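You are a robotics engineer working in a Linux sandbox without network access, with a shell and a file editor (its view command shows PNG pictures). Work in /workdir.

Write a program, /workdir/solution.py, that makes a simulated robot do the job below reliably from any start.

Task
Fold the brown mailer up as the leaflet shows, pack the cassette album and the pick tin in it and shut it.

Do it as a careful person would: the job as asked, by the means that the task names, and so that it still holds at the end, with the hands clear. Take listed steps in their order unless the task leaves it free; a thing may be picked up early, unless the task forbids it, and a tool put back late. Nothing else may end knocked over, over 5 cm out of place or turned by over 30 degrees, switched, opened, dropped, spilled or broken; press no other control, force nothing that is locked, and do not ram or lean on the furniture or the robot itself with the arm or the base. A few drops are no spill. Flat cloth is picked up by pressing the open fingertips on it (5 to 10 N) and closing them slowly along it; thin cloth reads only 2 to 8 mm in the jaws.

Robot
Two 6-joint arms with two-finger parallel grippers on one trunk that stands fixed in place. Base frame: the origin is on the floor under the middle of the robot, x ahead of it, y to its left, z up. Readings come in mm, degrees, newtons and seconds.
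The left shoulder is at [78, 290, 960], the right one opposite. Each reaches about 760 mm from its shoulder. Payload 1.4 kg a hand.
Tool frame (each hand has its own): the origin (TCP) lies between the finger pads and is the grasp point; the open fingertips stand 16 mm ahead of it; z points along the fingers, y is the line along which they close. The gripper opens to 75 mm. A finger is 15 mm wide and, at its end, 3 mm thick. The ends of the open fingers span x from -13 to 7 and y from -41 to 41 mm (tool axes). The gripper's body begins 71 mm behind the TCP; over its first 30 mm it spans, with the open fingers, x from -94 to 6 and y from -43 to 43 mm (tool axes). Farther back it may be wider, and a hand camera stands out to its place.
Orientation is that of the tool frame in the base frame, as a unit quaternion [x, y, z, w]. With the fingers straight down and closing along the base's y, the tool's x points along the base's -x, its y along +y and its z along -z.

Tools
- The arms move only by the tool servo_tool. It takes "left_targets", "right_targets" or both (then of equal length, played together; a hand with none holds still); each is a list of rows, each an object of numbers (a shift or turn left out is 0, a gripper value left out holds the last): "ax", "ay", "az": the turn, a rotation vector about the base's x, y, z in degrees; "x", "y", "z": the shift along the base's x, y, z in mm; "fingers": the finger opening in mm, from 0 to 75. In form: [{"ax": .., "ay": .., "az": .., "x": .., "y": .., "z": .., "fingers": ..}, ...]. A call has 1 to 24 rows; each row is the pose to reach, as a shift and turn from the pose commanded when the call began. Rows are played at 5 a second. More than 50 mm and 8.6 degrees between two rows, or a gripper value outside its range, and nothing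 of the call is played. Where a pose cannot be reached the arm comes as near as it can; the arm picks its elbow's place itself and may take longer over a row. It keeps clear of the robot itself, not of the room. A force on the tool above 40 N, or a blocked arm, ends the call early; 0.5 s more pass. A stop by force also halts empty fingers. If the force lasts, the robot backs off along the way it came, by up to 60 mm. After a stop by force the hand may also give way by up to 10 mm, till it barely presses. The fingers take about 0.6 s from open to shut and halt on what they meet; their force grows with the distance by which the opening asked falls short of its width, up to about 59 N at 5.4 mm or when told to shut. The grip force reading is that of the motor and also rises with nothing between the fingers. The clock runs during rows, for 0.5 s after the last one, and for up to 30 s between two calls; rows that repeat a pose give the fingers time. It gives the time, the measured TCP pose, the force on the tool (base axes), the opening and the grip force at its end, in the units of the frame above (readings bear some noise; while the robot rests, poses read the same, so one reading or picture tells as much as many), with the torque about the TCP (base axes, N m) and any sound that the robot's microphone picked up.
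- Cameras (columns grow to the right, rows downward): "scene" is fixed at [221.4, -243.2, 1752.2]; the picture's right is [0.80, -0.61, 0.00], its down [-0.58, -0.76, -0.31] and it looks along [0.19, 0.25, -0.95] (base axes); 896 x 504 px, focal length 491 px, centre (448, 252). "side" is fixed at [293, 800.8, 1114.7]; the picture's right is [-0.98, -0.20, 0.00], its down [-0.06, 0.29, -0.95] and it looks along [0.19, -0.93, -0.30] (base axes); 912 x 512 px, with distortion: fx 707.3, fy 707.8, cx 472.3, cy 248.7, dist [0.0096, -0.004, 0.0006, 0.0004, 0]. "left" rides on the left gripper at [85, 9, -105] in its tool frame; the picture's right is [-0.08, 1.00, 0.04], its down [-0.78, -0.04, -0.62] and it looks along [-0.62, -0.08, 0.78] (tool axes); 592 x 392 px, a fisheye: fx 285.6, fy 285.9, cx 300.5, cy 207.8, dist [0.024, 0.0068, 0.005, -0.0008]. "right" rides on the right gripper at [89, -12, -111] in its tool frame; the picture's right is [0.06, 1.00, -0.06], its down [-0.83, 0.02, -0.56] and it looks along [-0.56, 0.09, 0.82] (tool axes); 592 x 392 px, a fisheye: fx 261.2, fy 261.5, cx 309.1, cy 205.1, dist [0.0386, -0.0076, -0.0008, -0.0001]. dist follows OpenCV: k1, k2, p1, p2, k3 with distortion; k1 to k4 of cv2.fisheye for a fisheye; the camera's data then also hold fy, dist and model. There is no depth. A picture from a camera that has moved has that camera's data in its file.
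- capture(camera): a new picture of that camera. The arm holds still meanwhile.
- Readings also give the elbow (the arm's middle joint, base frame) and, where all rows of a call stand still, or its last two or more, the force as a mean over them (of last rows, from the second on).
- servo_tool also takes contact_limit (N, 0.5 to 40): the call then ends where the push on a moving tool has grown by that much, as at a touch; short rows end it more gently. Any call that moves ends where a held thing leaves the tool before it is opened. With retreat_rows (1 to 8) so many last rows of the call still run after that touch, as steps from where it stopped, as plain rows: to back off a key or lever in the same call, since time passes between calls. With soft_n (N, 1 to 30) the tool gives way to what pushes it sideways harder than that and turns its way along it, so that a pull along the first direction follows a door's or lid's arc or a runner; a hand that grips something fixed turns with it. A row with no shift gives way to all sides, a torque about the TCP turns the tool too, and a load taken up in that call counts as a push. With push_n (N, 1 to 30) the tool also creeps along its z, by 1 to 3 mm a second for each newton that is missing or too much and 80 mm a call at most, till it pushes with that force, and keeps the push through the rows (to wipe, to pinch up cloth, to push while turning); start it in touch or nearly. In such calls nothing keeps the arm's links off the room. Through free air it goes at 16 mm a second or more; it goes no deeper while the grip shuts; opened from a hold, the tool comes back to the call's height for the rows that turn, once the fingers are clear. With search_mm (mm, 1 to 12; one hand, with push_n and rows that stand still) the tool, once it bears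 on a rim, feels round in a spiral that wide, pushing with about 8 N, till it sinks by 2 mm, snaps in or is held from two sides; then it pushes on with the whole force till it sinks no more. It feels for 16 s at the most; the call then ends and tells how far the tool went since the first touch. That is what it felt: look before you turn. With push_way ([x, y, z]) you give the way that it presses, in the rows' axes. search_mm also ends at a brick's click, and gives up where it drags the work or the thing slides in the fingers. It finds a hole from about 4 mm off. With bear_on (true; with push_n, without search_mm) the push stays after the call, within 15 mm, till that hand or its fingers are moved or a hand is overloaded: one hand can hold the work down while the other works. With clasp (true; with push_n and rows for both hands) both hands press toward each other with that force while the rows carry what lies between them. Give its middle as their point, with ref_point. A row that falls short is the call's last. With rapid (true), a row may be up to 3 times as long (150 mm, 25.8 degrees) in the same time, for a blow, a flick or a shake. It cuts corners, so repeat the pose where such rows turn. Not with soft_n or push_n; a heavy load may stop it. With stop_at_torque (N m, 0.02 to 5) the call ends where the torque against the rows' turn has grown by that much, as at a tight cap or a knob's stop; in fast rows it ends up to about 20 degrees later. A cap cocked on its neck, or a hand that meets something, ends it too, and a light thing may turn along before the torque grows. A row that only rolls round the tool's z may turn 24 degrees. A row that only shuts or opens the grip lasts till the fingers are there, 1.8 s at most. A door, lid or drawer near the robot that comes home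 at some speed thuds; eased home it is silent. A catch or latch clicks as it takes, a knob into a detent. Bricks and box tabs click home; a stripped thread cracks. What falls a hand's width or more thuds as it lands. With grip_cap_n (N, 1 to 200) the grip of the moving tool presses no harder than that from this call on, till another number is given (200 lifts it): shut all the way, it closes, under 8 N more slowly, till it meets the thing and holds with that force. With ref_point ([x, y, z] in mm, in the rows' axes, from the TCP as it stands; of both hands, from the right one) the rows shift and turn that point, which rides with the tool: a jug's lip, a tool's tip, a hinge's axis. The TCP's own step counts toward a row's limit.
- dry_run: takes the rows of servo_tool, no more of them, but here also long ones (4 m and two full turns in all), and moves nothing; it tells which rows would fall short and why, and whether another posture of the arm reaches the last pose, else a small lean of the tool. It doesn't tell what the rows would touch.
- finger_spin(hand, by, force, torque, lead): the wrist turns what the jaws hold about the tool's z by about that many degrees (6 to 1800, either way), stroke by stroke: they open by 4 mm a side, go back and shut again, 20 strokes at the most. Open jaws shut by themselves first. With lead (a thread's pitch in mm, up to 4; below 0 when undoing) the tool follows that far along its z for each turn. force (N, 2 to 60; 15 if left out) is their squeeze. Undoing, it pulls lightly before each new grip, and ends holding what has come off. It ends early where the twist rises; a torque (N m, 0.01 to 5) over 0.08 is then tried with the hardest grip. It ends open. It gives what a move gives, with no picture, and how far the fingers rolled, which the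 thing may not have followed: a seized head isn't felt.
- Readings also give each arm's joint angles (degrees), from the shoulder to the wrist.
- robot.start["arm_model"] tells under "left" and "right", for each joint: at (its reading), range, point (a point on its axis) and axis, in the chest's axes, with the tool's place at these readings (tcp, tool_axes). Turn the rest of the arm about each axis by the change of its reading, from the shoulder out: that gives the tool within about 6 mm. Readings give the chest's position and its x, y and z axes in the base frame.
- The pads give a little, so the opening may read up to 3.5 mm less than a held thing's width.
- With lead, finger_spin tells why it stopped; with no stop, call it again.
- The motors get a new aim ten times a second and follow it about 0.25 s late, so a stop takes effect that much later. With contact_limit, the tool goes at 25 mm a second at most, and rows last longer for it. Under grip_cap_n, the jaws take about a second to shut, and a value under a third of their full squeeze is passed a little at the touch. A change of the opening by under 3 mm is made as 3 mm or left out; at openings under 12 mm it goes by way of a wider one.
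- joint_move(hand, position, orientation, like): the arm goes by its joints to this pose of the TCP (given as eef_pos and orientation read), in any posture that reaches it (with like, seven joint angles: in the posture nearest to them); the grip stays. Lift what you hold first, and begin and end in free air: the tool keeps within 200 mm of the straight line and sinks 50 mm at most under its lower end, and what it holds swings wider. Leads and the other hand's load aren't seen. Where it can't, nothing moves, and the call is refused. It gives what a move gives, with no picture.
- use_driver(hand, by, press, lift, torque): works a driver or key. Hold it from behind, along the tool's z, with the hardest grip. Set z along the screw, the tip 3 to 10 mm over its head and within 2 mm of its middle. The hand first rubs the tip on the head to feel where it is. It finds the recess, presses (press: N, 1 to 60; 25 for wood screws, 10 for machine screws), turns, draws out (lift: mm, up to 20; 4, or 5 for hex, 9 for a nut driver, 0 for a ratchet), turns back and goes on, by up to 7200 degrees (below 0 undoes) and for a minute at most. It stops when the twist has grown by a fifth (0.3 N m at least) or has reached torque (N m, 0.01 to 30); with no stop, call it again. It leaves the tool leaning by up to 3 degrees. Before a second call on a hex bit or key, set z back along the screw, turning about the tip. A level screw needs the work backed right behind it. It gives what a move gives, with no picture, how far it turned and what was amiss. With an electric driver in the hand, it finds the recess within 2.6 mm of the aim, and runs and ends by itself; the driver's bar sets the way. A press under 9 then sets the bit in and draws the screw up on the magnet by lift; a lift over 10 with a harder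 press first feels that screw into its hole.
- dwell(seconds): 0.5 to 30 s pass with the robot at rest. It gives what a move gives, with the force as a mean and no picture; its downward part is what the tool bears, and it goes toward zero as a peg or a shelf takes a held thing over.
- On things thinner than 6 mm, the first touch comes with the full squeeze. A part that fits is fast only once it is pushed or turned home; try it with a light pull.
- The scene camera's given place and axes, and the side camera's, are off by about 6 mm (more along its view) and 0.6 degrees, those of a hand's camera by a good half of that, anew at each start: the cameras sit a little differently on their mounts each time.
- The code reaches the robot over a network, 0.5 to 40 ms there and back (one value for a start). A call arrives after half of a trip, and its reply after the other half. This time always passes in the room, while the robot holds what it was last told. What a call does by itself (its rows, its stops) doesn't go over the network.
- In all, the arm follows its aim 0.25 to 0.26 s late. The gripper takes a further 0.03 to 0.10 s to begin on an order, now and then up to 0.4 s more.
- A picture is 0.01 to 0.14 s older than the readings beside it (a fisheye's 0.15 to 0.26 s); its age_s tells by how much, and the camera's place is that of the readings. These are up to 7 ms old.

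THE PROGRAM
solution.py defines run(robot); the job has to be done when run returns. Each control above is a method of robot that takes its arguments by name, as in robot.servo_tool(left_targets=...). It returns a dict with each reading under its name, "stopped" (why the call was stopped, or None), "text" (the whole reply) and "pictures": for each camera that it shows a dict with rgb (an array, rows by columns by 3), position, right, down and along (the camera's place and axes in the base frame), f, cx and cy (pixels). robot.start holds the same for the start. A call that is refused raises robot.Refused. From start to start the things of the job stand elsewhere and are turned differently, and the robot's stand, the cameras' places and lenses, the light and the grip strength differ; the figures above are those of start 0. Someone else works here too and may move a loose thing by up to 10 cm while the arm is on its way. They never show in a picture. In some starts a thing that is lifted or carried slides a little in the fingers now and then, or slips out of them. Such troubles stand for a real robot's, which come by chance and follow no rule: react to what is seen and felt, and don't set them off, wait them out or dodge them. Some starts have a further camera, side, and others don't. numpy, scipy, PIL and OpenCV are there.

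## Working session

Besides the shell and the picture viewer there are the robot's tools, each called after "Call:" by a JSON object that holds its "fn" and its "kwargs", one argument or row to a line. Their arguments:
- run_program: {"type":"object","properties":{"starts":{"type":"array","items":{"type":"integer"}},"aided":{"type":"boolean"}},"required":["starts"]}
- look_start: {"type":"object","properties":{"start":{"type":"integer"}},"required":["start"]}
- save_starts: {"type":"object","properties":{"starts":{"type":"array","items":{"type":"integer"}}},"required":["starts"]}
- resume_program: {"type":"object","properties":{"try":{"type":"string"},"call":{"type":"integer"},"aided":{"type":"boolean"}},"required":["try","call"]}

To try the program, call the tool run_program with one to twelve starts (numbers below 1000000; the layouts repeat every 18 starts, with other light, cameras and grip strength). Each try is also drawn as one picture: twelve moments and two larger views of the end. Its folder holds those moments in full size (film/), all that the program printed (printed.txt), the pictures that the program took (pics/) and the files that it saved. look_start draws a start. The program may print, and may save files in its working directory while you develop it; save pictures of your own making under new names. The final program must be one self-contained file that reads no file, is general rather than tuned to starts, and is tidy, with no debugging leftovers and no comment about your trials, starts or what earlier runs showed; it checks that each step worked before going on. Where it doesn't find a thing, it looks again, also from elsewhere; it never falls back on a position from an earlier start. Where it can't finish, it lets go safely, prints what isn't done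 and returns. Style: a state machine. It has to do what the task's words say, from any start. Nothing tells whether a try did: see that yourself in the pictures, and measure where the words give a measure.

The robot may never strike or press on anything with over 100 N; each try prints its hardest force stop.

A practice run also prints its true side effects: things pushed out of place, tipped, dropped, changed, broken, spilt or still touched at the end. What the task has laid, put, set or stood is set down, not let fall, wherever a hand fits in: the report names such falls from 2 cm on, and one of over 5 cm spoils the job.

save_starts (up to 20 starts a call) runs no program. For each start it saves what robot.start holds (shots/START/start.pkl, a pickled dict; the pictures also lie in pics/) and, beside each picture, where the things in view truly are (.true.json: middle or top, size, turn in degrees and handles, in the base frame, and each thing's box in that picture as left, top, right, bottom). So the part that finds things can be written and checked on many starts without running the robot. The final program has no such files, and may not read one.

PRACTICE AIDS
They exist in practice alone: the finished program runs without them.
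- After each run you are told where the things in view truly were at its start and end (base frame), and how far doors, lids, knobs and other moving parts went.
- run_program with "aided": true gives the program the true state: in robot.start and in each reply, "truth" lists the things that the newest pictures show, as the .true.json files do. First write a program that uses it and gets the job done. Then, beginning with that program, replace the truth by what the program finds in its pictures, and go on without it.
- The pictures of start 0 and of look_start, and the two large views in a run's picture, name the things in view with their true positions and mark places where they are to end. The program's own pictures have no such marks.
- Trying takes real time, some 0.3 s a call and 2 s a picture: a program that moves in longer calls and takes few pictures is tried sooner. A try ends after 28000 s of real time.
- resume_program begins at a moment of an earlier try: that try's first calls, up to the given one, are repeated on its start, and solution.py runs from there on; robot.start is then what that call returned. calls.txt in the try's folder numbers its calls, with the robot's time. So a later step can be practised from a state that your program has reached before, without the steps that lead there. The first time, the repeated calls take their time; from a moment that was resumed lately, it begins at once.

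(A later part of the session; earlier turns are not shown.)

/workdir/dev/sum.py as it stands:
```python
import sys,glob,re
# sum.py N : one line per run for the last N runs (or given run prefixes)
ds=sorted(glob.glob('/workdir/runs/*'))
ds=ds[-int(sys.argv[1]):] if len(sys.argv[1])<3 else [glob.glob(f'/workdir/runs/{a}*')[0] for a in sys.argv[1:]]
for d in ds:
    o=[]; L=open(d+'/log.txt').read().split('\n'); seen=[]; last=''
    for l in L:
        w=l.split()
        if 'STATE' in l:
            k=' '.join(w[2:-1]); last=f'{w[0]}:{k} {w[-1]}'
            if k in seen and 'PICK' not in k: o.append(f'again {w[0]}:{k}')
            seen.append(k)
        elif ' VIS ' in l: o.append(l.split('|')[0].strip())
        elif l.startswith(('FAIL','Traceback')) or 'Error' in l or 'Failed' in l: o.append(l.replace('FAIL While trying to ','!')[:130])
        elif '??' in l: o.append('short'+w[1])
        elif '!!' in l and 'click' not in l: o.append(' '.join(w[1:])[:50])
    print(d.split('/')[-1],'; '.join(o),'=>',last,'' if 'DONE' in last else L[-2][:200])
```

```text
truly, at the start (base frame, mm): brown mailer middle [350.0, 1.0, 741.0], turned -86.0 degrees; cassette album middle [410.0, 318.0, 773.0], turned -92.0 degrees; brown mailer inside top [353.0, 1.0, 742.0], turned -86.0 degrees; pick tin middle [463.0, -319.0, 747.0], turned 129.0 degrees; brown mailer left outer wall middle [342.0, 130.0, 741.0], turned to -0.0 degrees (shut 90.0, open 0.0); brown mailer left front ear middle [260.0, 118.0, 741.0], turned to -0.0 degrees (shut 90.0, open 0.0); brown mailer left wall top middle [340.0, 161.0, 741.0], turned to 0.0 degrees (shut 90.0, open 0.0); brown mailer left inner wall middle [338.0, 191.0, 741.0], turned to 0.0 degrees (shut 90.0, open 0.0); brown mailer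 left back ear middle [424.0, 128.0, 741.0], turned to 0.0 degrees (shut 90.0, open 0.0); brown mailer front wall middle [267.0, -4.0, 741.0], turned to 0.0 degrees (shut 90.0, open 0.0); brown mailer back wall middle [433.0, 6.0, 741.0], turned to -0.0 degrees (shut 90.0, open 0.0); brown mailer left lid wing middle [509.0, 121.0, 741.0], turned to 0.0 degrees (shut 90.0, open 0.0); brown mailer lid middle [515.0, 12.0, 741.0], turned to -0.0 degrees (shut 90.0, open 0.0); brown mailer right front ear middle [275.0, -126.0, 741.0], turned to -0.0 degrees (shut 90.0, open 0.0); brown mailer right outer wall middle [358.0, -127.0, 741.0], turned to -0.0 degrees (shut 90.0, open 0.0); brown mailer right back ear middle [440.0, -115.0, 741.0], turned to 0.0 degrees (shut 90.0, open 0.0)
truly, at the end (base frame, mm): brown mailer middle [396.0, -8.0, 741.0], turned -93.0 degrees; cassette album middle [405.0, -13.0, 751.0], turned -91.0 degrees; brown mailer inside top [400.0, -8.0, 742.0], turned -93.0 degrees; pick tin middle [395.0, -11.0, 768.0], turned 178.0 degrees; brown mailer right wall top middle [392.0, -106.0, 797.0], turned to 80.0 degrees (shut 90.0, open 0.0); brown mailer right front ear middle [361.0, -104.0, 767.0], turned to 89.5 degrees (shut 90.0, open 0.0); brown mailer right outer wall middle [392.0, -109.0, 769.0], turned to 89.6 degrees (shut 90.0, open 0.0); brown mailer left wall top middle [401.0, 89.0, 797.0], turned to 79.9 degrees (shut 90.0, open 0.0); brown mailer left front ear middle [370.0, 91.0, 767.0], turned to 89.5 degrees (shut 90.0, open 0.0); brown mailer right inner wall middle [392.0, -102.0, 770.0], turned to 99.1 degrees (shut 90.0, open 0.0); brown mailer right lid wing middle [393.0, -98.0, 774.0], turned to 88.9 degrees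 (shut 90.0, open 0.0); brown mailer left outer wall middle [401.0, 93.0, 769.0], turned to 89.6 degrees (shut 90.0, open 0.0); brown mailer right back ear middle [422.0, -107.0, 767.0], turned to 89.5 degrees (shut 90.0, open 0.0); brown mailer left inner wall middle [401.0, 86.0, 770.0], turned to 99.3 degrees (shut 90.0, open 0.0); brown mailer left lid wing middle [401.0, 81.0, 774.0], turned to 88.9 degrees (shut 90.0, open 0.0); brown mailer left back ear middle [431.0, 88.0, 767.0], turned to 89.5 degrees (shut 90.0, open 0.0)
truly, parts that move: brown mailer left outer wall turns from 90 (shut) to 0 (open) degrees: -0 at the start, -0 to 90.6 on the way, 89.6 at the end; brown mailer left front ear turns from 90 (shut) to 0 (open) degrees: -0 at the start, -23.4 to 150.8 on the way, 89.5 at the end; brown mailer left wall top turns from 90 (shut) to 0 (open) degrees: 0 at the start, 0 to 99.3 on the way, 79.9 at the end; brown mailer left inner wall turns from 90 (shut) to 0 (open) degrees: 0 at the start, -2.9 to 110.4 on the way, 99.3 at the end; brown mailer left back ear turns from 90 (shut) to 0 (open) degrees: 0 at the start, -7.9 to 150.4 on the way, 89.5 at the end; brown mailer front wall turns from 90 (shut) to 0 (open) degrees: 0 at the start, 0 to 144.8 on the way, 89.3 at the end; brown mailer back wall turns from 90 (shut) to 0 (open) degrees: -0 at the start, -0 to 144.1 on the way, 91 at the end; brown mailer left lid wing turns from 90 (shut) to 0 (open) degrees: 0 at the start, -0.1 to 164.8 on the way, 88.9 at the end

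start 76: the program ran to its end; ended at 868 s after 402 calls; force stops 0; side effects: none; picture: runs/116_start76/film.png
truly, at the start (base frame, mm): brown mailer middle [359.0, -17.0, 748.0], turned -107.0 degrees; cassette album middle [485.0, 283.0, 784.0], turned -102.0 degrees; brown mailer inside top [363.0, -18.0, 750.0], turned -107.0 degrees; pick tin middle [513.0, -402.0, 755.0], turned 149.0 degrees; brown mailer left front ear middle [313.0, 127.0, 748.0], turned to -0.0 degrees (shut 90.0, open 0.0); brown mailer right outer wall middle [320.0, -143.0, 748.0], turned to -0.0 degrees (shut 90.0, open 0.0); brown mailer right wall top middle [310.0, -175.0, 748.0], turned to 0.0 degrees (shut 90.0, open 0.0); brown mailer right back ear middle [404.0, -161.0, 748.0], turned to 0.0 degrees (shut 90.0, open 0.0); brown mailer right inner wall middle [300.0, -206.0, 748.0], turned to 0.0 degrees (shut 90.0, open 0.0); brown mailer left outer wall middle [398.0, 110.0, 748.0], turned to -0.0 degrees (shut 90.0, open 0.0); brown mailer left wall top middle [408.0, 142.0, 748.0], turned to 0.0 degrees (shut 90.0, open 0.0); brown mailer front wall middle [276.0, 9.0, 748.0], turned to 0.0 degrees (shut 90.0, open 0.0); brown mailer left inner wall middle [418.0, 173.0, 748.0], turned to 0.0 degrees (shut 90.0, open 0.0); brown mailer right front ear middle [240.0, -110.0, 748.0], turned to -0.0 degrees (shut 90.0, open 0.0); brown mailer right lid wing middle [492.0, -176.0, 748.0], turned to 0.0 degrees (shut 90.0, open 0.0); brown mailer back wall middle [443.0, -43.0, 748.0], turned to -0.0 degrees (shut 90.0, open 0.0)
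truly, at the end (base frame, mm): brown mailer middle [399.0, 0.0, 748.0], turned -88.0 degrees; cassette album middle [415.0, 4.0, 758.0], turned 91.0 degrees; brown mailer inside top [403.0, 0.0, 750.0], turned -88.0 degrees; pick tin middle [401.0, 1.0, 774.0], turned -178.0 degrees; brown mailer right wall top middle [402.0, -99.0, 809.0], turned to 80.2 degrees (shut 90.0, open 0.0); brown mailer left wall top middle [396.0, 99.0, 809.0], turned to 79.8 degrees (shut 90.0, open 0.0); brown mailer right front ear middle [370.0, -100.0, 777.0], turned to 89.5 degrees (shut 90.0, open 0.0); brown mailer left front ear middle [364.0, 98.0, 777.0], turned to 89.5 degrees (shut 90.0, open 0.0); brown mailer right outer wall middle [402.0, -102.0, 778.0], turned to 89.6 degrees (shut 90.0, open 0.0); brown mailer left outer wall middle [396.0, 102.0, 778.0], turned to 89.6 degrees (shut 90.0, open 0.0); brown mailer right inner wall middle [402.0, -95.0, 780.0], turned to 99.0 degrees (shut 90.0, open 0.0); brown mailer left inner wall middle [396.0, 95.0, 780.0], turned to 99.4 degrees (shut 90.0, open 0.0); brown mailer right lid wing middle [402.0, -91.0, 784.0], turned to 89.0 degrees (shut 90.0, open 0.0); brown mailer left lid wing middle [396.0, 91.0, 784.0], turned to 89.0 degrees (shut 90.0, open 0.0); brown mailer left back ear middle [427.0, 100.0, 776.0], turned to 89.5 degrees (shut 90.0, open 0.0); brown mailer right back ear middle [433.0, -98.0, 776.0], turned to 89.5 degrees (shut 90.0, open 0.0)
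truly, parts that move: brown mailer left front ear turns from 90 (shut) to 0 (open) degrees: -0 at the start, -27.9 to 153.6 on the way, 89.5 at the end; brown mailer right outer wall turns from 90 (shut) to 0 (open) degrees: -0 at the start, -0 to 90.4 on the way, 89.6 at the end; brown mailer right wall top turns from 90 (shut) to 0 (open) degrees: 0 at the start, 0 to 99 on the way, 80.2 at the end; brown mailer right back ear turns from 90 (shut) to 0 (open) degrees: 0 at the start, -20.3 to 150.9 on the way, 89.5 at the end; brown mailer right inner wall turns from 90 (shut) to 0 (open) degrees: 0 at the start, -1.1 to 110.5 on the way, 99 at the end; brown mailer left outer wall turns from 90 (shut) to 0 (open) degrees: -0 at the start, -0 to 90.4 on the way, 89.6 at the end; brown mailer left wall top turns from 90 (shut) to 0 (open) degrees: 0 at the start, 0 to 102.9 on the way, 79.8 at the end; brown mailer front wall turns from 90 (shut) to 0 (open) degrees: 0 at the start, 0 to 146.8 on the way, 89.1 at the end

start 77: the program ran to its end; ended at 967 s after 413 calls; force stops 0; side effects: none; picture: runs/116_start77/film.png
truly, at the start (base frame, mm): brown mailer middle [297.0, -27.0, 747.0], turned -103.0 degrees; cassette album middle [426.0, 261.0, 780.0], turned -85.0 degrees; brown mailer inside top [301.0, -28.0, 749.0], turned -103.0 degrees; pick tin middle [357.0, -467.0, 754.0], turned -48.0 degrees; brown mailer left front ear middle [235.0, 113.0, 747.0], turned to -0.0 degrees (shut 90.0, open 0.0); brown mailer left outer wall middle [324.0, 95.0, 747.0], turned to 0.0 degrees (shut 90.0, open 0.0); brown mailer right inner wall middle [256.0, -207.0, 747.0], turned to 0.0 degrees (shut 90.0, open 0.0); brown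 mailer left wall top middle [330.0, 125.0, 747.0], turned to 0.0 degrees (shut 90.0, open 0.0); brown mailer right wall top middle [263.0, -178.0, 747.0], turned to 0.0 degrees (shut 90.0, open 0.0); brown mailer front wall middle [207.0, -7.0, 747.0], turned to 0.0 degrees (shut 90.0, open 0.0); brown mailer right back ear middle [358.0, -166.0, 747.0], turned to 0.0 degrees (shut 90.0, open 0.0); brown mailer right outer wall middle [269.0, -148.0, 747.0], turned to 0.0 degrees (shut 90.0, open 0.0); brown mailer left inner wall middle [337.0, 154.0, 747.0], turned to 0.0 degrees (shut 90.0, open 0.0); brown mailer left back ear middle [412.0, 73.0, 747.0], turned to 0.0 degrees (shut 90.0, open 0.0); brown mailer right lid wing middle [452.0, -170.0, 747.0], turned to 0.0 degrees (shut 90.0, open 0.0); brown mailer back wall middle [386.0, -47.0, 747.0], turned to -0.0 degrees (shut 90.0, open 0.0)
truly, at the end (base frame, mm): brown mailer middle [425.0, -7.0, 747.0], turned -88.0 degrees; cassette album middle [448.0, -10.0, 758.0], turned 90.0 degrees; brown mailer inside top [429.0, -6.0, 749.0], turned -88.0 degrees; pick tin middle [441.0, -6.0, 775.0], turned 1.0 degrees; brown mailer right front ear middle [391.0, -102.0, 773.0], turned to 89.6 degrees (shut 90.0, open 0.0); brown mailer right wall top middle [427.0, -101.0, 802.0], turned to 79.8 degrees (shut 90.0, open 0.0); brown mailer left wall top middle [422.0, 88.0, 802.0], turned to 79.7 degrees (shut 90.0, open 0.0); brown mailer right outer wall middle [428.0, -104.0, 774.0], turned to 89.6 degrees (shut 90.0, open 0.0); brown mailer left front ear middle [385.0, 87.0, 773.0], turned to 89.6 degrees (shut 90.0, open 0.0); brown mailer right inner wall middle [427.0, -97.0, 776.0], turned to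 99.4 degrees (shut 90.0, open 0.0); brown mailer right lid wing middle [428.0, -93.0, 779.0], turned to 88.9 degrees (shut 90.0, open 0.0); brown mailer left outer wall middle [422.0, 91.0, 774.0], turned to 89.6 degrees (shut 90.0, open 0.0); brown mailer left inner wall middle [422.0, 84.0, 776.0], turned to 99.4 degrees (shut 90.0, open 0.0); brown mailer left lid wing middle [423.0, 80.0, 779.0], turned to 88.9 degrees (shut 90.0, open 0.0); brown mailer right back ear middle [463.0, -100.0, 773.0], turned to 89.6 degrees (shut 90.0, open 0.0); brown mailer left back ear middle [458.0, 89.0, 773.0], turned to 89.6 degrees (shut 90.0, open 0.0)
truly, parts that move: brown mailer left front ear turns from 90 (shut) to 0 (open) degrees: -0 at the start, -27.9 to 156 on the way, 89.6 at the end; brown mailer left outer wall turns from 90 (shut) to 0 (open) degrees: 0 at the start, 0 to 90.5 on the way, 89.6 at the end; brown mailer right inner wall turns from 90 (shut) to 0 (open) degrees: 0 at the start, -3 to 107.3 on the way, 99.4 at the end; brown mailer left wall top turns from 90 (shut) to 0 (open) degrees: 0 at the start, 0 to 100.7 on the way, 79.7 at the end; brown mailer right wall top turns from 90 (shut) to 0 (open) degrees: 0 at the start, 0 to 100 on the way, 79.8 at the end; brown mailer front wall turns from 90 (shut) to 0 (open) degrees: 0 at the start, 0 to 146.5 on the way, 89.3 at the end; brown mailer right back ear turns from 90 (shut) to 0 (open) degrees: 0 at the start, -14.4 to 152.5 on the way, 89.6 at the end; brown mailer right outer wall turns from 90 (shut) to 0 (open) degrees: 0 at the start, 0 to 91.3 on the way, 89.6 at the end

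start 78: the program ran to its end; ended at 932 s after 436 calls; force stops 0; side effects: none; picture: runs/116_start78/film.png
truly, at the start (base frame, mm): brown mailer middle [357.0, 89.0, 749.0], turned -93.0 degrees; cassette album middle [508.0, 390.0, 781.0], turned -86.0 degrees; brown mailer inside top [361.0, 89.0, 750.0], turned -93.0 degrees; pick tin middle [443.0, -273.0, 755.0], turned -27.0 degrees; brown mailer right inner wall middle [346.0, -90.0, 749.0], turned to 0.0 degrees (shut 90.0, open 0.0); brown mailer left outer wall middle [364.0, 205.0, 749.0], turned to 0.0 degrees (shut 90.0, open 0.0); brown mailer right wall top middle [348.0, -59.0, 749.0], turned to 0.0 degrees (shut 90.0, open 0.0); brown mailer left wall top middle [366.0, 237.0, 749.0], turned to 0.0 degrees (shut 90.0, open 0.0); brown mailer right outer wall middle [350.0, -28.0, 749.0], turned to 0.0 degrees (shut 90.0, open 0.0); brown mailer left front ear middle [274.0, 207.0, 749.0], turned to -0.0 degrees (shut 90.0, open 0.0); brown mailer left inner wall middle [368.0, 267.0, 749.0], turned to 0.0 degrees (shut 90.0, open 0.0); brown mailer right front ear middle [261.0, -19.0, 749.0], turned to -0.0 degrees (shut 90.0, open 0.0); brown mailer left back ear middle [453.0, 196.0, 749.0], turned to 0.0 degrees (shut 90.0, open 0.0); brown mailer front wall middle [266.0, 94.0, 749.0], turned to 0.0 degrees (shut 90.0, open 0.0); brown mailer right back ear middle [440.0, -29.0, 749.0], turned to 0.0 degrees (shut 90.0, open 0.0); brown mailer back wall middle [448.0, 83.0, 749.0], turned to -0.0 degrees (shut 90.0, open 0.0)
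truly, at the end (base frame, mm): brown mailer middle [414.0, -1.0, 749.0], turned -89.0 degrees; cassette album middle [432.0, 1.0, 759.0], turned 91.0 degrees; brown mailer inside top [418.0, 0.0, 750.0], turned -89.0 degrees; pick tin middle [423.0, -2.0, 776.0], turned 1.0 degrees; brown mailer right wall top middle [416.0, -86.0, 805.0], turned to 79.7 degrees (shut 90.0, open 0.0); brown mailer right front ear middle [380.0, -87.0, 776.0], turned to 89.6 degrees (shut 90.0, open 0.0); brown mailer left wall top middle [412.0, 85.0, 805.0], turned to 80.2 degrees (shut 90.0, open 0.0); brown mailer left front ear middle [377.0, 84.0, 776.0], turned to 89.6 degrees (shut 90.0, open 0.0); brown mailer right outer wall middle [416.0, -89.0, 777.0], turned to 89.6 degrees (shut 90.0, open 0.0); brown mailer left outer wall middle [412.0, 88.0, 777.0], turned to 89.6 degrees (shut 90.0, open 0.0); brown mailer right inner wall middle [415.0, -82.0, 778.0], turned to 99.5 degrees (shut 90.0, open 0.0); brown mailer left inner wall middle [412.0, 81.0, 778.0], turned to 98.9 degrees (shut 90.0, open 0.0); brown mailer right lid wing middle [416.0, -78.0, 782.0], turned to 88.9 degrees (shut 90.0, open 0.0); brown mailer left lid wing middle [413.0, 77.0, 782.0], turned to 88.9 degrees (shut 90.0, open 0.0); brown mailer right back ear middle [450.0, -85.0, 775.0], turned to 89.6 degrees (shut 90.0, open 0.0); brown mailer left back ear middle [447.0, 86.0, 775.0], turned to 89.6 degrees (shut 90.0, open 0.0)
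truly, parts that move: brown mailer right inner wall turns from 90 (shut) to 0 (open) degrees: 0 at the start, -3.3 to 110.6 on the way, 99.5 at the end; brown mailer left outer wall turns from 90 (shut) to 0 (open) degrees: 0 at the start, 0 to 90.5 on the way, 89.6 at the end; brown mailer right wall top turns from 90 (shut) to 0 (open) degrees: 0 at the start, 0 to 104 on the way, 79.7 at the end; brown mailer left wall top turns from 90 (shut) to 0 (open) degrees: 0 at the start, 0 to 99.6 on the way, 80.2 at the end; brown mailer right outer wall turns from 90 (shut) to 0 (open) degrees: 0 at the start, 0 to 91.1 on the way, 89.6 at the end; brown mailer left front ear turns from 90 (shut) to 0 (open) degrees: -0 at the start, -26.1 to 158 on the way, 89.6 at the end; brown mailer left inner wall turns from 90 (shut) to 0 (open) degrees: 0 at the start, -3.3 to 108.3 on the way, 98.9 at the end; brown mailer right front ear turns from 90 (shut) to 0 (open) degrees: -0 at the start, -26.1 to 151.9 on the way, 89.6 at the end

start 79: the program ran to its end; ended at 1025 s after 426 calls; force stops 0; side effects: none; picture: runs/116_start79/film.png
truly, at the start (base frame, mm): brown mailer middle [359.0, -78.0, 732.0], turned -80.0 degrees; cassette album middle [421.0, 233.0, 763.0], turned -89.0 degrees; brown mailer inside top [363.0, -77.0, 734.0], turned -80.0 degrees; pick tin middle [465.0, -437.0, 738.0], turned 109.0 degrees; brown mailer right front ear middle [296.0, -212.0, 732.0], turned to -0.0 degrees (shut 90.0, open 0.0); brown mailer right outer wall middle [381.0, -207.0, 732.0], turned to -0.0 degrees (shut 90.0, open 0.0); brown mailer right wall top middle [386.0, -239.0, 732.0], turned to 0.0 degrees (shut 90.0, open 0.0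); brown mailer right inner wall middle [392.0, -271.0, 732.0], turned to 0.0 degrees (shut 90.0, open 0.0); brown mailer right back ear middle [463.0, -184.0, 732.0], turned to 0.0 degrees (shut 90.0, open 0.0); brown mailer front wall middle [275.0, -92.0, 732.0], turned to 0.0 degrees (shut 90.0, open 0.0); brown mailer left front ear middle [256.0, 28.0, 732.0], turned to -0.0 degrees (shut 90.0, open 0.0); brown mailer left outer wall middle [337.0, 51.0, 732.0], turned to -0.0 degrees (shut 90.0, open 0.0); brown mailer left wall top middle [332.0, 83.0, 732.0], turned to 0.0 degrees (shut 90.0, open 0.0); brown mailer left inner wall middle [327.0, 115.0, 732.0], turned to 0.0 degrees (shut 90.0, open 0.0); brown mailer back wall middle [444.0, -64.0, 732.0], turned to -0.0 degrees (shut 90.0, open 0.0); brown mailer left back ear middle [422.0, 56.0, 732.0], turned to 0.0 degrees (shut 90.0, open 0.0)
truly, at the end (base frame, mm): brown mailer middle [414.0, -14.0, 732.0], turned -92.0 degrees; cassette album middle [422.0, -25.0, 743.0], turned 89.0 degrees; brown mailer inside top [418.0, -15.0, 734.0], turned -92.0 degrees; pick tin middle [420.0, -12.0, 759.0], turned 178.0 degrees; brown mailer right wall top middle [411.0, -112.0, 792.0], turned to 80.3 degrees (shut 90.0, open 0.0); brown mailer right front ear middle [380.0, -111.0, 761.0], turned to 89.5 degrees (shut 90.0, open 0.0); brown mailer right outer wall middle [411.0, -115.0, 762.0], turned to 89.6 degrees (shut 90.0, open 0.0); brown mailer right lid wing middle [410.0, -104.0, 771.0], turned to 88.9 degrees (shut 90.0, open 0.0); brown mailer right inner wall middle [411.0, -108.0, 763.0], turned to 98.9 degrees (shut 90.0, open 0.0); brown mailer left wall top middle [417.0, 83.0, 792.0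], turned to 79.8 degrees (shut 90.0, open 0.0); brown mailer right back ear middle [442.0, -113.0, 760.0], turned to 89.5 degrees (shut 90.0, open 0.0); brown mailer left front ear middle [386.0, 84.0, 761.0], turned to 89.5 degrees (shut 90.0, open 0.0); brown mailer left outer wall middle [417.0, 86.0, 762.0], turned to 89.6 degrees (shut 90.0, open 0.0); snare drum first tension screw middle [500.0, 654.0, 694.0], turned to -0.0 degrees (shut 0.0, open 360.0); brown mailer left inner wall middle [417.0, 79.0, 764.0], turned to 99.4 degrees (shut 90.0, open 0.0); brown mailer left lid wing middle [416.0, 75.0, 771.0], turned to 90.3 degrees (shut 90.0, open 0.0)
truly, parts that move: brown mailer right front ear turns from 90 (shut) to 0 (open) degrees: -0 at the start, -29.1 to 153.3 on the way, 89.5 at the end; brown mailer right outer wall turns from 90 (shut) to 0 (open) degrees: -0 at the start, -0 to 90.4 on the way, 89.6 at the end; brown mailer right wall top turns from 90 (shut) to 0 (open) degrees: 0 at the start, 0 to 102.4 on the way, 80.3 at the end; brown mailer right inner wall turns from 90 (shut) to 0 (open) degrees: 0 at the start, -3.5 to 109.3 on the way, 98.9 at the end; brown mailer right back ear turns from 90 (shut) to 0 (open) degrees: 0 at the start, -18.2 to 152.2 on the way, 89.5 at the end; brown mailer front wall turns from 90 (shut) to 0 (open) degrees: 0 at the start, 0 to 147.4 on the way, 89.3 at the end; brown mailer left front ear turns from 90 (shut) to 0 (open) degrees: -0 at the start, -29.1 to 157 on the way, 89.5 at the end; brown mailer left outer wall turns from 90 (shut) to 0 (open) degrees: -0 at the start, -0 to 90.4 on the way, 89.6 at the end

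start 80: the program ran to its end; ended at 847 s after 396 calls; force stops 0; side effects: none; picture: runs/116_start80/film.png
truly, at the start (base frame, mm): brown mailer middle [403.0, 60.0, 751.0], turned -102.0 degrees; cassette album middle [475.0, 360.0, 784.0], turned -65.0 degrees; brown mailer inside top [406.0, 59.0, 753.0], turned -102.0 degrees; pick tin middle [582.0, -247.0, 758.0], turned -98.0 degrees; brown mailer left front ear middle [346.0, 197.0, 751.0], turned to -0.0 degrees (shut 90.0, open 0.0); brown mailer left inner wall middle [444.0, 250.0, 751.0], turned to 0.0 degrees (shut 90.0, open 0.0); brown mailer right inner wall middle [361.0, -131.0, 751.0], turned to 0.0 degrees (shut 90.0, open 0.0); brown mailer left wall top middle [437.0, 219.0, 751.0], turned to 0.0 degrees (shut 90.0, open 0.0); brown mailer left outer wall middle [430.0, 187.0, 751.0], turned to -0.0 degrees (shut 90.0, open 0.0); brown mailer right wall top middle [368.0, -99.0, 751.0], turned to 0.0 degrees (shut 90.0, open 0.0); brown mailer right outer wall middle [375.0, -67.0, 751.0], turned to -0.0 degrees (shut 90.0, open 0.0)
truly, at the end (base frame, mm): brown mailer middle [408.0, 4.0, 751.0], turned -89.0 degrees; cassette album middle [427.0, 3.0, 762.0], turned -88.0 degrees; brown mailer inside top [412.0, 4.0, 753.0], turned -89.0 degrees; pick tin middle [415.0, 2.0, 778.0], turned -179.0 degrees; brown mailer left wall top middle [407.0, 101.0, 811.0], turned to 79.6 degrees (shut 90.0, open 0.0); brown mailer left front ear middle [376.0, 101.0, 780.0], turned to 89.5 degrees (shut 90.0, open 0.0); brown mailer left outer wall middle [407.0, 104.0, 781.0], turned to 89.6 degrees (shut 90.0, open 0.0); brown mailer right wall top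 middle [410.0, -93.0, 811.0], turned to 81.6 degrees (shut 90.0, open 0.0); brown mailer right front ear middle [378.0, -93.0, 780.0], turned to 89.5 degrees (shut 90.0, open 0.0); brown mailer left inner wall middle [407.0, 97.0, 783.0], turned to 99.6 degrees (shut 90.0, open 0.0); brown mailer left lid wing middle [408.0, 93.0, 788.0], turned to 89.6 degrees (shut 90.0, open 0.0); brown mailer right outer wall middle [410.0, -96.0, 781.0], turned to 89.6 degrees (shut 90.0, open 0.0); brown mailer left back ear middle [438.0, 101.0, 779.0], turned to 89.5 degrees (shut 90.0, open 0.0); brown mailer right inner wall middle [409.0, -89.0, 782.0], turned to 97.6 degrees (shut 90.0, open 0.0); brown mailer right lid wing middle [409.0, -85.0, 788.0], turned to 88.9 degrees (shut 90.0, open 0.0); brown mailer right back ear middle [440.0, -92.0, 779.0], turned to 89.5 degrees (shut 90.0, open 0.0)
truly, parts that move: brown mailer left front ear turns from 90 (shut) to 0 (open) degrees: -0 at the start, -31 to 158.5 on the way, 89.5 at the end; brown mailer left inner wall turns from 90 (shut) to 0 (open) degrees: 0 at the start, -2 to 107.8 on the way, 99.6 at the end; brown mailer right inner wall turns from 90 (shut) to 0 (open) degrees: 0 at the start, -3.7 to 109.8 on the way, 97.6 at the end; brown mailer left wall top turns from 90 (shut) to 0 (open) degrees: 0 at the start, 0 to 101.7 on the way, 79.6 at the end; brown mailer left outer wall turns from 90 (shut) to 0 (open) degrees: -0 at the start, -0 to 90.5 on the way, 89.6 at the end; brown mailer right wall top turns from 90 (shut) to 0 (open) degrees: 0 at the start, 0 to 105.4 on the way, 81.6 at the end; brown mailer right outer wall turns from 90 (shut) to 0 (open) degrees: -0 at the start, -0 to 90.4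 on the way, 89.6 at the end; brown mailer front wall turns from 90 (shut) to 0 (open) degrees: 0 at the start, 0 to 147.7 on the way, 89.4 at the end

start 81: the program ran to its end; ended at 936 s after 441 calls; force stops 0; side effects: none; picture: runs/116_start81/film.png
truly, at the start (base frame, mm): brown mailer middle [417.0, -45.0, 744.0], turned -89.0 degrees; cassette album middle [451.0, 272.0, 779.0], turned -82.0 degrees; brown mailer inside top [421.0, -45.0, 745.0], turned -89.0 degrees; pick tin middle [508.0, -384.0, 751.0], turned -33.0 degrees; brown mailer left front ear middle [330.0, 76.0, 744.0], turned to -0.0 degrees (shut 90.0, open 0.0); brown mailer left wall top middle [416.0, 119.0, 744.0], turned to 0.0 degrees (shut 90.0, open 0.0); brown mailer left outer wall middle [416.0, 85.0, 744.0], turned to -0.0 degrees (shut 90.0, open 0.0); brown mailer left inner wall middle [415.0, 152.0, 744.0], turned to 0.0 degrees (shut 90.0, open 0.0); brown mailer front wall middle [330.0, -45.0, 744.0], turned to 0.0 degrees (shut 90.0, open 0.0); brown mailer left back ear middle [503.0, 77.0, 744.0], turned to 0.0 degrees (shut 90.0, open 0.0); brown mailer back wall middle [505.0, -44.0, 744.0], turned to -0.0 degrees (shut 90.0, open 0.0); brown mailer right front ear middle [332.0, -167.0, 744.0], turned to -0.0 degrees (shut 90.0, open 0.0); brown mailer left lid wing middle [592.0, 67.0, 744.0], turned to 0.0 degrees (shut 90.0, open 0.0); brown mailer right outer wall middle [418.0, -175.0, 744.0], turned to -0.0 degrees (shut 90.0, open 0.0); brown mailer right inner wall middle [419.0, -242.0, 744.0], turned to 0.0 degrees (shut 90.0, open 0.0); brown mailer lid middle [591.0, -43.0, 744.0], turned to -0.0 degrees (shut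 90.0, open 0.0)
truly, at the end (base frame, mm): brown mailer middle [406.0, -18.0, 744.0], turned -90.0 degrees; cassette album middle [422.0, -16.0, 754.0], turned 91.0 degrees; brown mailer inside top [410.0, -18.0, 745.0], turned -90.0 degrees; pick tin middle [407.0, -19.0, 771.0], turned 2.0 degrees; brown mailer right wall top middle [407.0, -114.0, 805.0], turned to 79.9 degrees (shut 90.0, open 0.0); brown mailer right front ear middle [375.0, -114.0, 773.0], turned to 89.5 degrees (shut 90.0, open 0.0); brown mailer right outer wall middle [407.0, -117.0, 774.0], turned to 89.6 degrees (shut 90.0, open 0.0); brown mailer right inner wall middle [407.0, -110.0, 776.0], turned to 99.3 degrees (shut 90.0, open 0.0); brown mailer right lid wing middle [407.0, -106.0, 780.0], turned to 89.8 degrees (shut 90.0, open 0.0); brown mailer left wall top middle [406.0, 79.0, 805.0], turned to 80.1 degrees (shut 90.0, open 0.0); brown mailer left front ear middle [373.0, 78.0, 773.0], turned to 89.5 degrees (shut 90.0, open 0.0); brown mailer right back ear middle [438.0, -113.0, 772.0], turned to 89.5 degrees (shut 90.0, open 0.0); brown mailer left outer wall middle [406.0, 82.0, 774.0], turned to 89.6 degrees (shut 90.0, open 0.0); brown mailer left inner wall middle [406.0, 75.0, 776.0], turned to 99.1 degrees (shut 90.0, open 0.0); brown mailer left lid wing middle [406.0, 70.0, 780.0], turned to 90.1 degrees (shut 90.0, open 0.0); brown mailer left back ear middle [437.0, 79.0, 772.0], turned to 89.5 degrees (shut 90.0, open 0.0)
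truly, parts that move: brown mailer left front ear turns from 90 (shut) to 0 (open) degrees: -0 at the start, -34.7 to 158.5 on the way, 89.5 at the end; brown mailer left wall top turns from 90 (shut) to 0 (open) degrees: 0 at the start, 0 to 101.7 on the way, 80.1 at the end; brown mailer left outer wall turns from 90 (shut) to 0 (open) degrees: -0 at the start, -0 to 90.4 on the way, 89.6 at the end; brown mailer left inner wall turns from 90 (shut) to 0 (open) degrees: 0 at the start, -3.2 to 108 on the way, 99.1 at the end; brown mailer front wall turns from 90 (shut) to 0 (open) degrees: 0 at the start, 0 to 148.6 on the way, 89.2 at the end; brown mailer left back ear turns from 90 (shut) to 0 (open) degrees: 0 at the start, -5.6 to 147.4 on the way, 89.5 at the end; brown mailer back wall turns from 90 (shut) to 0 (open) degrees: -0 at the start, -0 to 143 on the way, 91.2 at the end; brown mailer right front ear turns from 90 (shut) to 0 (open) degrees: -0 at the start, -34.7 to 151.2 on the way, 89.5 at the end

start 82: the program ran to its end; ended at 979 s after 424 calls; force stops 0; side effects: none; picture: runs/116_start82/film.png
truly, at the start (base frame, mm): brown mailer middle [448.0, 128.0, 739.0], turned -91.0 degrees; cassette album middle [489.0, 434.0, 770.0], turned -74.0 degrees; brown mailer inside top [452.0, 128.0, 740.0], turned -91.0 degrees; pick tin middle [594.0, -239.0, 745.0], turned -95.0 degrees; brown mailer left front ear middle [370.0, 251.0, 739.0], turned to -0.0 degrees (shut 90.0, open 0.0); brown mailer left wall top middle [452.0, 289.0, 739.0], turned to 0.0 degrees (shut 90.0, open 0.0); brown mailer left inner wall middle [453.0, 320.0, 739.0], turned to 0.0 degrees (shut 90.0, open 0.0); brown mailer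 left outer wall middle [451.0, 257.0, 739.0], turned to -0.0 degrees (shut 90.0, open 0.0); brown mailer front wall middle [366.0, 130.0, 739.0], turned to 0.0 degrees (shut 90.0, open 0.0); brown mailer left back ear middle [532.0, 247.0, 739.0], turned to 0.0 degrees (shut 90.0, open 0.0); brown mailer back wall middle [530.0, 126.0, 739.0], turned to -0.0 degrees (shut 90.0, open 0.0); brown mailer left lid wing middle [614.0, 234.0, 739.0], turned to 0.0 degrees (shut 90.0, open 0.0); brown mailer right front ear middle [364.0, 9.0, 739.0], turned to -0.0 degrees (shut 90.0, open 0.0); brown mailer right outer wall middle [445.0, -1.0, 739.0], turned to -0.0 degrees (shut 90.0, open 0.0); brown mailer lid middle [611.0, 124.0, 739.0], turned to -0.0 degrees (shut 90.0, open 0.0); brown mailer right back ear middle [526.0, 5.0, 739.0], turned to 0.0 degrees (shut 90.0, open 0.0)
truly, at the end (base frame, mm): brown mailer middle [435.0, -6.0, 739.0], turned -92.0 degrees; cassette album middle [442.0, -8.0, 749.0], turned -89.0 degrees; brown mailer inside top [439.0, -6.0, 740.0], turned -92.0 degrees; pick tin middle [437.0, -12.0, 765.0], turned 178.0 degrees; brown mailer right wall top middle [432.0, -103.0, 796.0], turned to 80.2 degrees (shut 90.0, open 0.0); brown mailer right front ear middle [402.0, -102.0, 766.0], turned to 89.5 degrees (shut 90.0, open 0.0); brown mailer left wall top middle [438.0, 92.0, 796.0], turned to 80.4 degrees (shut 90.0, open 0.0); brown mailer left front ear middle [408.0, 92.0, 766.0], turned to 89.5 degrees (shut 90.0, open 0.0); brown mailer right outer wall middle [432.0, -106.0, 767.0], turned to 89.6 degrees (shut 90.0, open 0.0); brown mailer right inner wall middle [433.0, -99.0, 769.0], turned to 99.0 degrees (shut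 90.0, open 0.0); brown mailer left outer wall middle [438.0, 95.0, 767.0], turned to 89.6 degrees (shut 90.0, open 0.0); brown mailer right lid wing middle [433.0, -95.0, 773.0], turned to 89.5 degrees (shut 90.0, open 0.0); brown mailer left inner wall middle [438.0, 88.0, 769.0], turned to 98.8 degrees (shut 90.0, open 0.0); brown mailer left lid wing middle [438.0, 84.0, 773.0], turned to 89.6 degrees (shut 90.0, open 0.0); brown mailer right back ear middle [461.0, -104.0, 765.0], turned to 89.5 degrees (shut 90.0, open 0.0); brown mailer left back ear middle [467.0, 91.0, 765.0], turned to 89.5 degrees (shut 90.0, open 0.0)
truly, parts that move: brown mailer left front ear turns from 90 (shut) to 0 (open) degrees: -0 at the start, -23.1 to 157.1 on the way, 89.5 at the end; brown mailer left wall top turns from 90 (shut) to 0 (open) degrees: 0 at the start, 0 to 103.3 on the way, 80.4 at the end; brown mailer left inner wall turns from 90 (shut) to 0 (open) degrees: 0 at the start, -3.3 to 108.1 on the way, 98.8 at the end; brown mailer left outer wall turns from 90 (shut) to 0 (open) degrees: -0 at the start, -0 to 90.5 on the way, 89.6 at the end; brown mailer front wall turns from 90 (shut) to 0 (open) degrees: 0 at the start, 0 to 144.7 on the way, 89.1 at the end; brown mailer left back ear turns from 90 (shut) to 0 (open) degrees: 0 at the start, -0.8 to 146.4 on the way, 89.5 at the end; brown mailer back wall turns from 90 (shut) to 0 (open) degrees: -0 at the start, -0 to 141.7 on the way, 91.3 at the end; brown mailer left lid wing turns from 90 (shut) to 0 (open) degrees: 0 at the start, -1.5 to 162 on the way, 89.6 at the end

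start 83: the program ran to its end; ended at 823 s after 383 calls; force stops 0; side effects: none; picture: runs/116_start83/film.png
truly, at the start (base frame, mm): brown mailer middle [304.0, 9.0, 733.0], turned -63.0 degrees; cassette album middle [381.0, 329.0, 765.0], turned -91.0 degrees; brown mailer inside top [308.0, 10.0, 735.0], turned -63.0 degrees; pick tin middle [459.0, -310.0, 739.0], turned 56.0 degrees; brown mailer left back ear middle [326.0, 148.0, 733.0], turned to 0.0 degrees (shut 90.0, open 0.0); brown mailer right outer wall middle [358.0, -100.0, 733.0], turned to -0.0 degrees (shut 90.0, open 0.0); brown mailer right front ear middle [283.0, -130.0, 733.0], turned to -0.0 degrees (shut 90.0, open 0.0); brown mailer left outer wall middle [250.0, 117.0, 733.0], turned to -0.0 degrees (shut 90.0, open 0.0); brown mailer right wall top middle [372.0, -127.0, 733.0], turned to 0.0 degrees (shut 90.0, open 0.0); brown mailer left wall top middle [237.0, 144.0, 733.0], turned to 0.0 degrees (shut 90.0, open 0.0); brown mailer right inner wall middle [385.0, -154.0, 733.0], turned to 0.0 degrees (shut 90.0, open 0.0); brown mailer left inner wall middle [223.0, 171.0, 733.0], turned to 0.0 degrees (shut 90.0, open 0.0); brown mailer back wall middle [378.0, 46.0, 733.0], turned to -0.0 degrees (shut 90.0, open 0.0); brown mailer left lid wing middle [406.0, 173.0, 733.0], turned to 0.0 degrees (shut 90.0, open 0.0); brown mailer front wall middle [231.0, -28.0, 733.0], turned to 0.0 degrees (shut 90.0, open 0.0); brown mailer right back ear middle [429.0, -58.0, 733.0], turned to 0.0 degrees (shut 90.0, open 0.0)
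truly, at the end (base frame, mm): brown mailer middle [398.0, 13.0, 733.0], turned -92.0 degrees; cassette album middle [415.0, 9.0, 742.0], turned 90.0 degrees; brown mailer inside top [402.0, 13.0, 735.0], turned -92.0 degrees; pick tin middle [402.0, 8.0, 758.0], turned -2.0 degrees; brown mailer left wall top middle [401.0, 104.0, 788.0], turned to 79.7 degrees (shut 90.0, open 0.0); brown mailer left front ear middle [369.0, 105.0, 759.0], turned to 89.5 degrees (shut 90.0, open 0.0); brown mailer left outer wall middle [401.0, 107.0, 760.0], turned to 89.6 degrees (shut 90.0, open 0.0); brown mailer left inner wall middle [401.0, 100.0, 762.0], turned to 99.4 degrees (shut 90.0, open 0.0); brown mailer left lid wing middle [401.0, 96.0, 765.0], turned to 88.9 degrees (shut 90.0, open 0.0); brown mailer right wall top middle [396.0, -77.0, 788.0], turned to 80.0 degrees (shut 90.0, open 0.0); brown mailer right front ear middle [365.0, -76.0, 759.0], turned to 89.5 degrees (shut 90.0, open 0.0); brown mailer left back ear middle [431.0, 103.0, 759.0], turned to 89.5 degrees (shut 90.0, open 0.0); brown mailer right outer wall middle [396.0, -80.0, 760.0], turned to 89.6 degrees (shut 90.0, open 0.0); brown mailer right inner wall middle [396.0, -73.0, 762.0], turned to 99.1 degrees (shut 90.0, open 0.0); brown mailer right lid wing middle [396.0, -69.0, 765.0], turned to 88.9 degrees (shut 90.0, open 0.0); snare drum second tension screw middle [574.0, 558.0, 695.0], turned to -0.0 degrees (shut 0.0, open 360.0)
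truly, parts that move: brown mailer left back ear turns from 90 (shut) to 0 (open) degrees: 0 at the start, -0.8 to 151.3 on the way, 89.5 at the end; brown mailer right outer wall turns from 90 (shut) to 0 (open) degrees: -0 at the start, -0 to 90.6 on the way, 89.6 at the end; brown mailer right front ear turns from 90 (shut) to 0 (open) degrees: -0 at the start, -27.9 to 152.4 on the way, 89.5 at the end; brown mailer left outer wall turns from 90 (shut) to 0 (open) degrees: -0 at the start, -0 to 90.6 on the way, 89.6 at the end; brown mailer right wall top turns from 90 (shut) to 0 (open) degrees: 0 at the start, 0 to 103.6 on the way, 80 at the end; brown mailer left wall top turns from 90 (shut) to 0 (open) degrees: 0 at the start, 0 to 101.2 on the way, 79.7 at the end; brown mailer right inner wall turns from 90 (shut) to 0 (open) degrees: 0 at the start, -3.5 to 109.6 on the way, 99.1 at the end; brown mailer left inner wall turns from 90 (shut) to 0 (open) degrees: 0 at the start, -3 to 110.6 on the way, 99.4 at the end
```

```bash
cd /workdir && python3 dev/sum.py 12 | cut -c1-420
```

```text
116_start72 again 56:HOOK_WING; 375 VIS 56 e(4 -2 0) T:54/63 => 396:DONE t=833 
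116_start73 250 VIS 39 e(6 -1 1) lbe:74/85 => 370:DONE t=797 
116_start74 375 stopped in row 12 (left hand): the held thing  => 386:DONE t=842 
116_start75 361 stopped in row 6 (left hand): the held thing l; 362 stopped in row 4 (left hand): the held thing l => 389:DONE t=883 
116_start76 again 60:HOOK_WING; short384; short385 => 400:DONE t=854 
116_start77 again 55:HOOK_WING => 411:DONE t=953 
116_start78 again 56:HOOK_WING; 240 VIS 84 e(3 0 -1) riw:35/21; again 240:LOCK_SIDE right; 248 VIS 61 e(2 1 0) riw:34/21; 252 VIS 58 e(2 0 0) riw:35/21; 418 stopped in row 5 (left hand): the held thing l => 434:DONE t=918 
116_start79 again 56:HOOK_WING; 235 VIS 66 e(7 2 0) rlw:35/25; 242 VIS 49 e(8 2 -1) rlw:35/25; 268 VIS 44 e(6 2 0) lbe:75/85; !pick up the tin: the tin is not where it should be; again 314:FIND_THINGS => 424:DONE t=1012 
116_start80 short274; short368; 372 stopped in row 12 (left hand): the held thing  => 394:DONE t=834 
116_start81 again 57:HOOK_WING; 76 VIS 42 e(1 0 1) rlw:28/36; 244 VIS 78 e(3 2 0) rwt:63/52 riw:53/63; again 244:LOCK_SIDE right; 252 VIS 70 e(3 1 1) rwt:61/52 riw:52/63; 256 VIS 71 e(3 2 0) rwt:61/52 riw:53/63; 319 VIS 52 e(1 1 0) lbe:70/84 => 439:DONE t=922 
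116_start82 again 60:HOOK_WING; again 75:HOOK_WING; 309 VIS 27 e(2 4 0) lbe:75/90; 335 VIS 44 e(0 0 1) rlw:45/24; 357 VIS 36 e(-1 2 0) rlw:45/24; 401 VIS 65 e(0 3 -1) T:69/62; 411 stopped in row 12 (left hand): the held thing  => 422:DONE t=966 
116_start83 short66; short67; again 316:FOLD_WING right; 365 stopped in row 6 (left hand): the held thing l; short366 => 381:DONE t=810 
```

```bash
cd /workdir && for d in runs/116_*; do echo $d $(grep ^END $d/log.txt | grep -oE " (L|T|B|F)=[-0-9]+" | tr -d '\n'); done; tail -32 runs/116_start79/log.txt | cut -c1-200; tail -22 runs/116_start80/log.txt | cut -c1-200
```

```text
runs/116_start72 F=89 B=91 L=91 T=89
runs/116_start73 F=89 B=91 L=91 T=88
runs/116_start74 F=89 B=91 L=92 T=88
runs/116_start75 F=89 B=91 L=91 T=88
runs/116_start76 F=89 B=91 L=91 T=88
runs/116_start77 F=89 B=91 L=92 T=88
runs/116_start78 F=89 B=91 L=91 T=88
runs/116_start79 F=89 B=91 L=88 T=92
runs/116_start80 F=89 B=91 L=90 T=89
runs/116_start81 F=89 B=91 L=91 T=88
runs/116_start82 F=89 B=91 L=91 T=88
runs/116_start83 B=91 F=89 L=91 T=88
386 let_go r(-55 49 34) g2 e(4 -1 1) F(-2 2 0)  bm=[412,-12,732]-93/0 ca=[420,-23,743]87/90 pt=[417,-8,760]177/0
388 let_go r(-49 81 81) g32 e(5 -2 3) F(0 0 -1)  pt=[417,-8,759]177/0
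389 travel r(5 200 113) g60 e(5 0 3) F(-1 0 0)  liw=99
392 SEE 62 e(6 2 -1)  |  |  2s
393 travel r(-86 15 18) g2 e(-4 0 -2) F(0 0 1)  
394 shut_lid r(-63 13 23) g2 e(3 -2 3) F(-1 1 1)  
395 travel l(65 2 206) g52 e(1 2 -1) F(1 0 0)  
396 squeeze_tuck l(45 -1 147) g52 e(-2 -1 -1) F(0 0 4)  L=0 T=118
397 squeeze_tuck l(39 -3 144) g30 e(0 -4 3) F(3 0 5)  ca=[420,-23,743]88/90 L=1 T=133
398 lower_lid l(-4 -4 117) g30 e(-2 -4 1) F(0 0 5)  L=35 T=135
399 shut_lid r(-74 155 64) g2 e(4 0 4) F(1 1 -1)  T=136
400 travel r(3 199 113) g60 e(3 -1 3) F(-2 0 0)  
401 lower_lid l(-13 -3 105) g30 e(-2 -3 0) F(0 0 4)  L=46 T=135
402 lower_lid l(-28 -2 65) g30 e(-4 -2 -6) F(-1 -1 4)  ca=[420,-22,743]88/90 rlw=89 L=78 T=134
403 shut_lid l(-43 -1 74) g66 e(7 -1 0) F(0 0 3)  bm=[412,-11,732]-93/0 ca=[420,-21,743]88/90 pt=[418,-8,759]177/0 L=79 T=99
404 press_home l(-50 1 57) g66 e(0 1 0) F(-2 3 11)  bm=[408,-8,732]-92/0 ca=[415,-19,743]88/90 pt=[413,-5,759]178/0 L=91 T=88
405 press_home l(-48 -2 65) g66 e(2 -2 0) F(1 0 -2)  
406 unpin l(-45 -5 127) g66 e(3 -3 2) F(0 0 -2)  
407 travel l(3 198 111) g60 e(3 -2 1) F(-1 0 0)  
411 SEE 43 e(4 1 0)  | L:87 T:87 |  4s
413 STATE PRESS_LID left t=989
414 travel l(-53 0 78) g66 e(-5 0 -2) F(0 0 1)  
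415 press_home l(-53 4 56) g66 e(-2 4 -1) F(-3 3 16)  bm=[413,-14,732]-92/0 ca=[421,-24,743]89/90 pt=[419,-11,759]178/0 L=92
416 press_home l(-46 -1 67) g66 e(4 -1 2) F(1 0 0)  bm=[414,-14,732]-92/0 ca=[422,-25,743]89/90 pt=[420,-12,759]178/0 L=88 T=92
417 unpin l(-39 -3 131) g66 e(8 -1 4) F(0 0 -2)  
418 travel l(5 203 111) g60 e(5 3 1) F(-2 0 0)  
422 SEE 51 e(4 1 0)  | L:87 T:87 |  4s
424 STATE DONE t=1012
425 travel l(-145 427 197) g73 e(-2 -3 -1) F(-2 0 0)  
426 travel r(-118 410 196) g75 e(-2 0 -2) F(-1 0 -1)  
OK The mailer is folded, packed and shut.
END bm=[414,-14,732]-92/0 ca=[422,-25,743]89/90 pt=[420,-12,759]178/0 rfe=90 row=90 rwt=80 riw=99 rbe=90 F=89 lfe=90 low=90 lwt=80 liw=99 B=91 lbe=90 rlw=89 llw=90 L=88 T=92
370 travel r(4 199 112) g60 e(4 -1 2) F(-2 0 0)  bm=[406,7,751]-90/0 ca=[424,5,762]-88/90 pt=[409,6,778]-179/0 T=135
371 lower_lid l(-13 -2 104) g31 e(-2 -2 -1) F(1 -2 3)  bm=[404,8,751]-90/0 ca=[422,7,762]-88/90 pt=[408,7,778]-179/0 L=48 T=134
   !! 372 stopped in row 12 (left hand): the held thing left the tool; the commanded pose is now the
372 lower_lid l(-27 0 67) g30 e(-3 0 -3) F(-2 1 7)  bm=[406,10,751]-90/0 ca=[424,9,762]-88/90 pt=[411,8,779]-180/2 rlw=89 L=77 T=132
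373 shut_lid l(-43 0 72) g66 e(7 0 -2) F(0 0 2)  bm=[407,10,751]-89/0 ca=[425,9,762]-88/90 pt=[413,8,778]-179/0 L=81 T=98
374 press_home l(-50 1 56) g66 e(0 1 -1) F(-1 3 13)  bm=[402,11,751]-89/0 ca=[420,10,762]-88/90 pt=[408,9,778]-179/0 F=89 L=91 T=88
375 press_home l(-49 1 64) g66 e(2 1 -1) F(0 0 -1)  
376 unpin l(-45 -1 123) g66 e(3 -1 -1) F(1 1 0)  
377 travel l(2 201 109) g60 e(2 1 -1) F(-1 0 0)  
381 SEE 51 e(5 -3 0)  | L:87 T:88 |  4s
383 STATE PRESS_LID left t=811
384 travel l(-52 1 78) g66 e(-4 1 -2) F(0 0 1)  
385 press_home l(-55 2 56) g66 e(-4 2 -1) F(-3 3 13)  bm=[407,5,751]-89/0 ca=[426,4,762]-88/90 pt=[413,3,778]-179/0 L=92
386 press_home l(-48 -3 66) g66 e(2 -3 1) F(0 0 -1)  bm=[408,4,751]-89/0 ca=[427,3,762]-88/90 pt=[415,2,778]-179/0 L=90 T=89
387 unpin l(-42 -6 128) g66 e(6 -3 2) F(1 0 -1)  
388 travel l(3 200 111) g60 e(3 0 1) F(-1 0 0)  
392 SEE 57 e(5 -2 0)  | L:89 T:91 |  4s
394 STATE DONE t=834
395 travel l(-122 416 184) g73 e(-3 -2 1) F(-1 0 -1)  
396 travel r(-133 422 182) g75 e(-3 0 -1) F(-1 -1 0)  
OK The mailer is folded, packed and shut.
END bm=[408,4,751]-89/0 ca=[427,3,762]-88/90 pt=[415,2,778]-179/0 lfe=90 liw=100 riw=98 lwt=80 low=90 rwt=82 row=90 F=89 lbe=90 rfe=90 rbe=90 B=91 llw=90 rlw=89 L=90 T=89
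```

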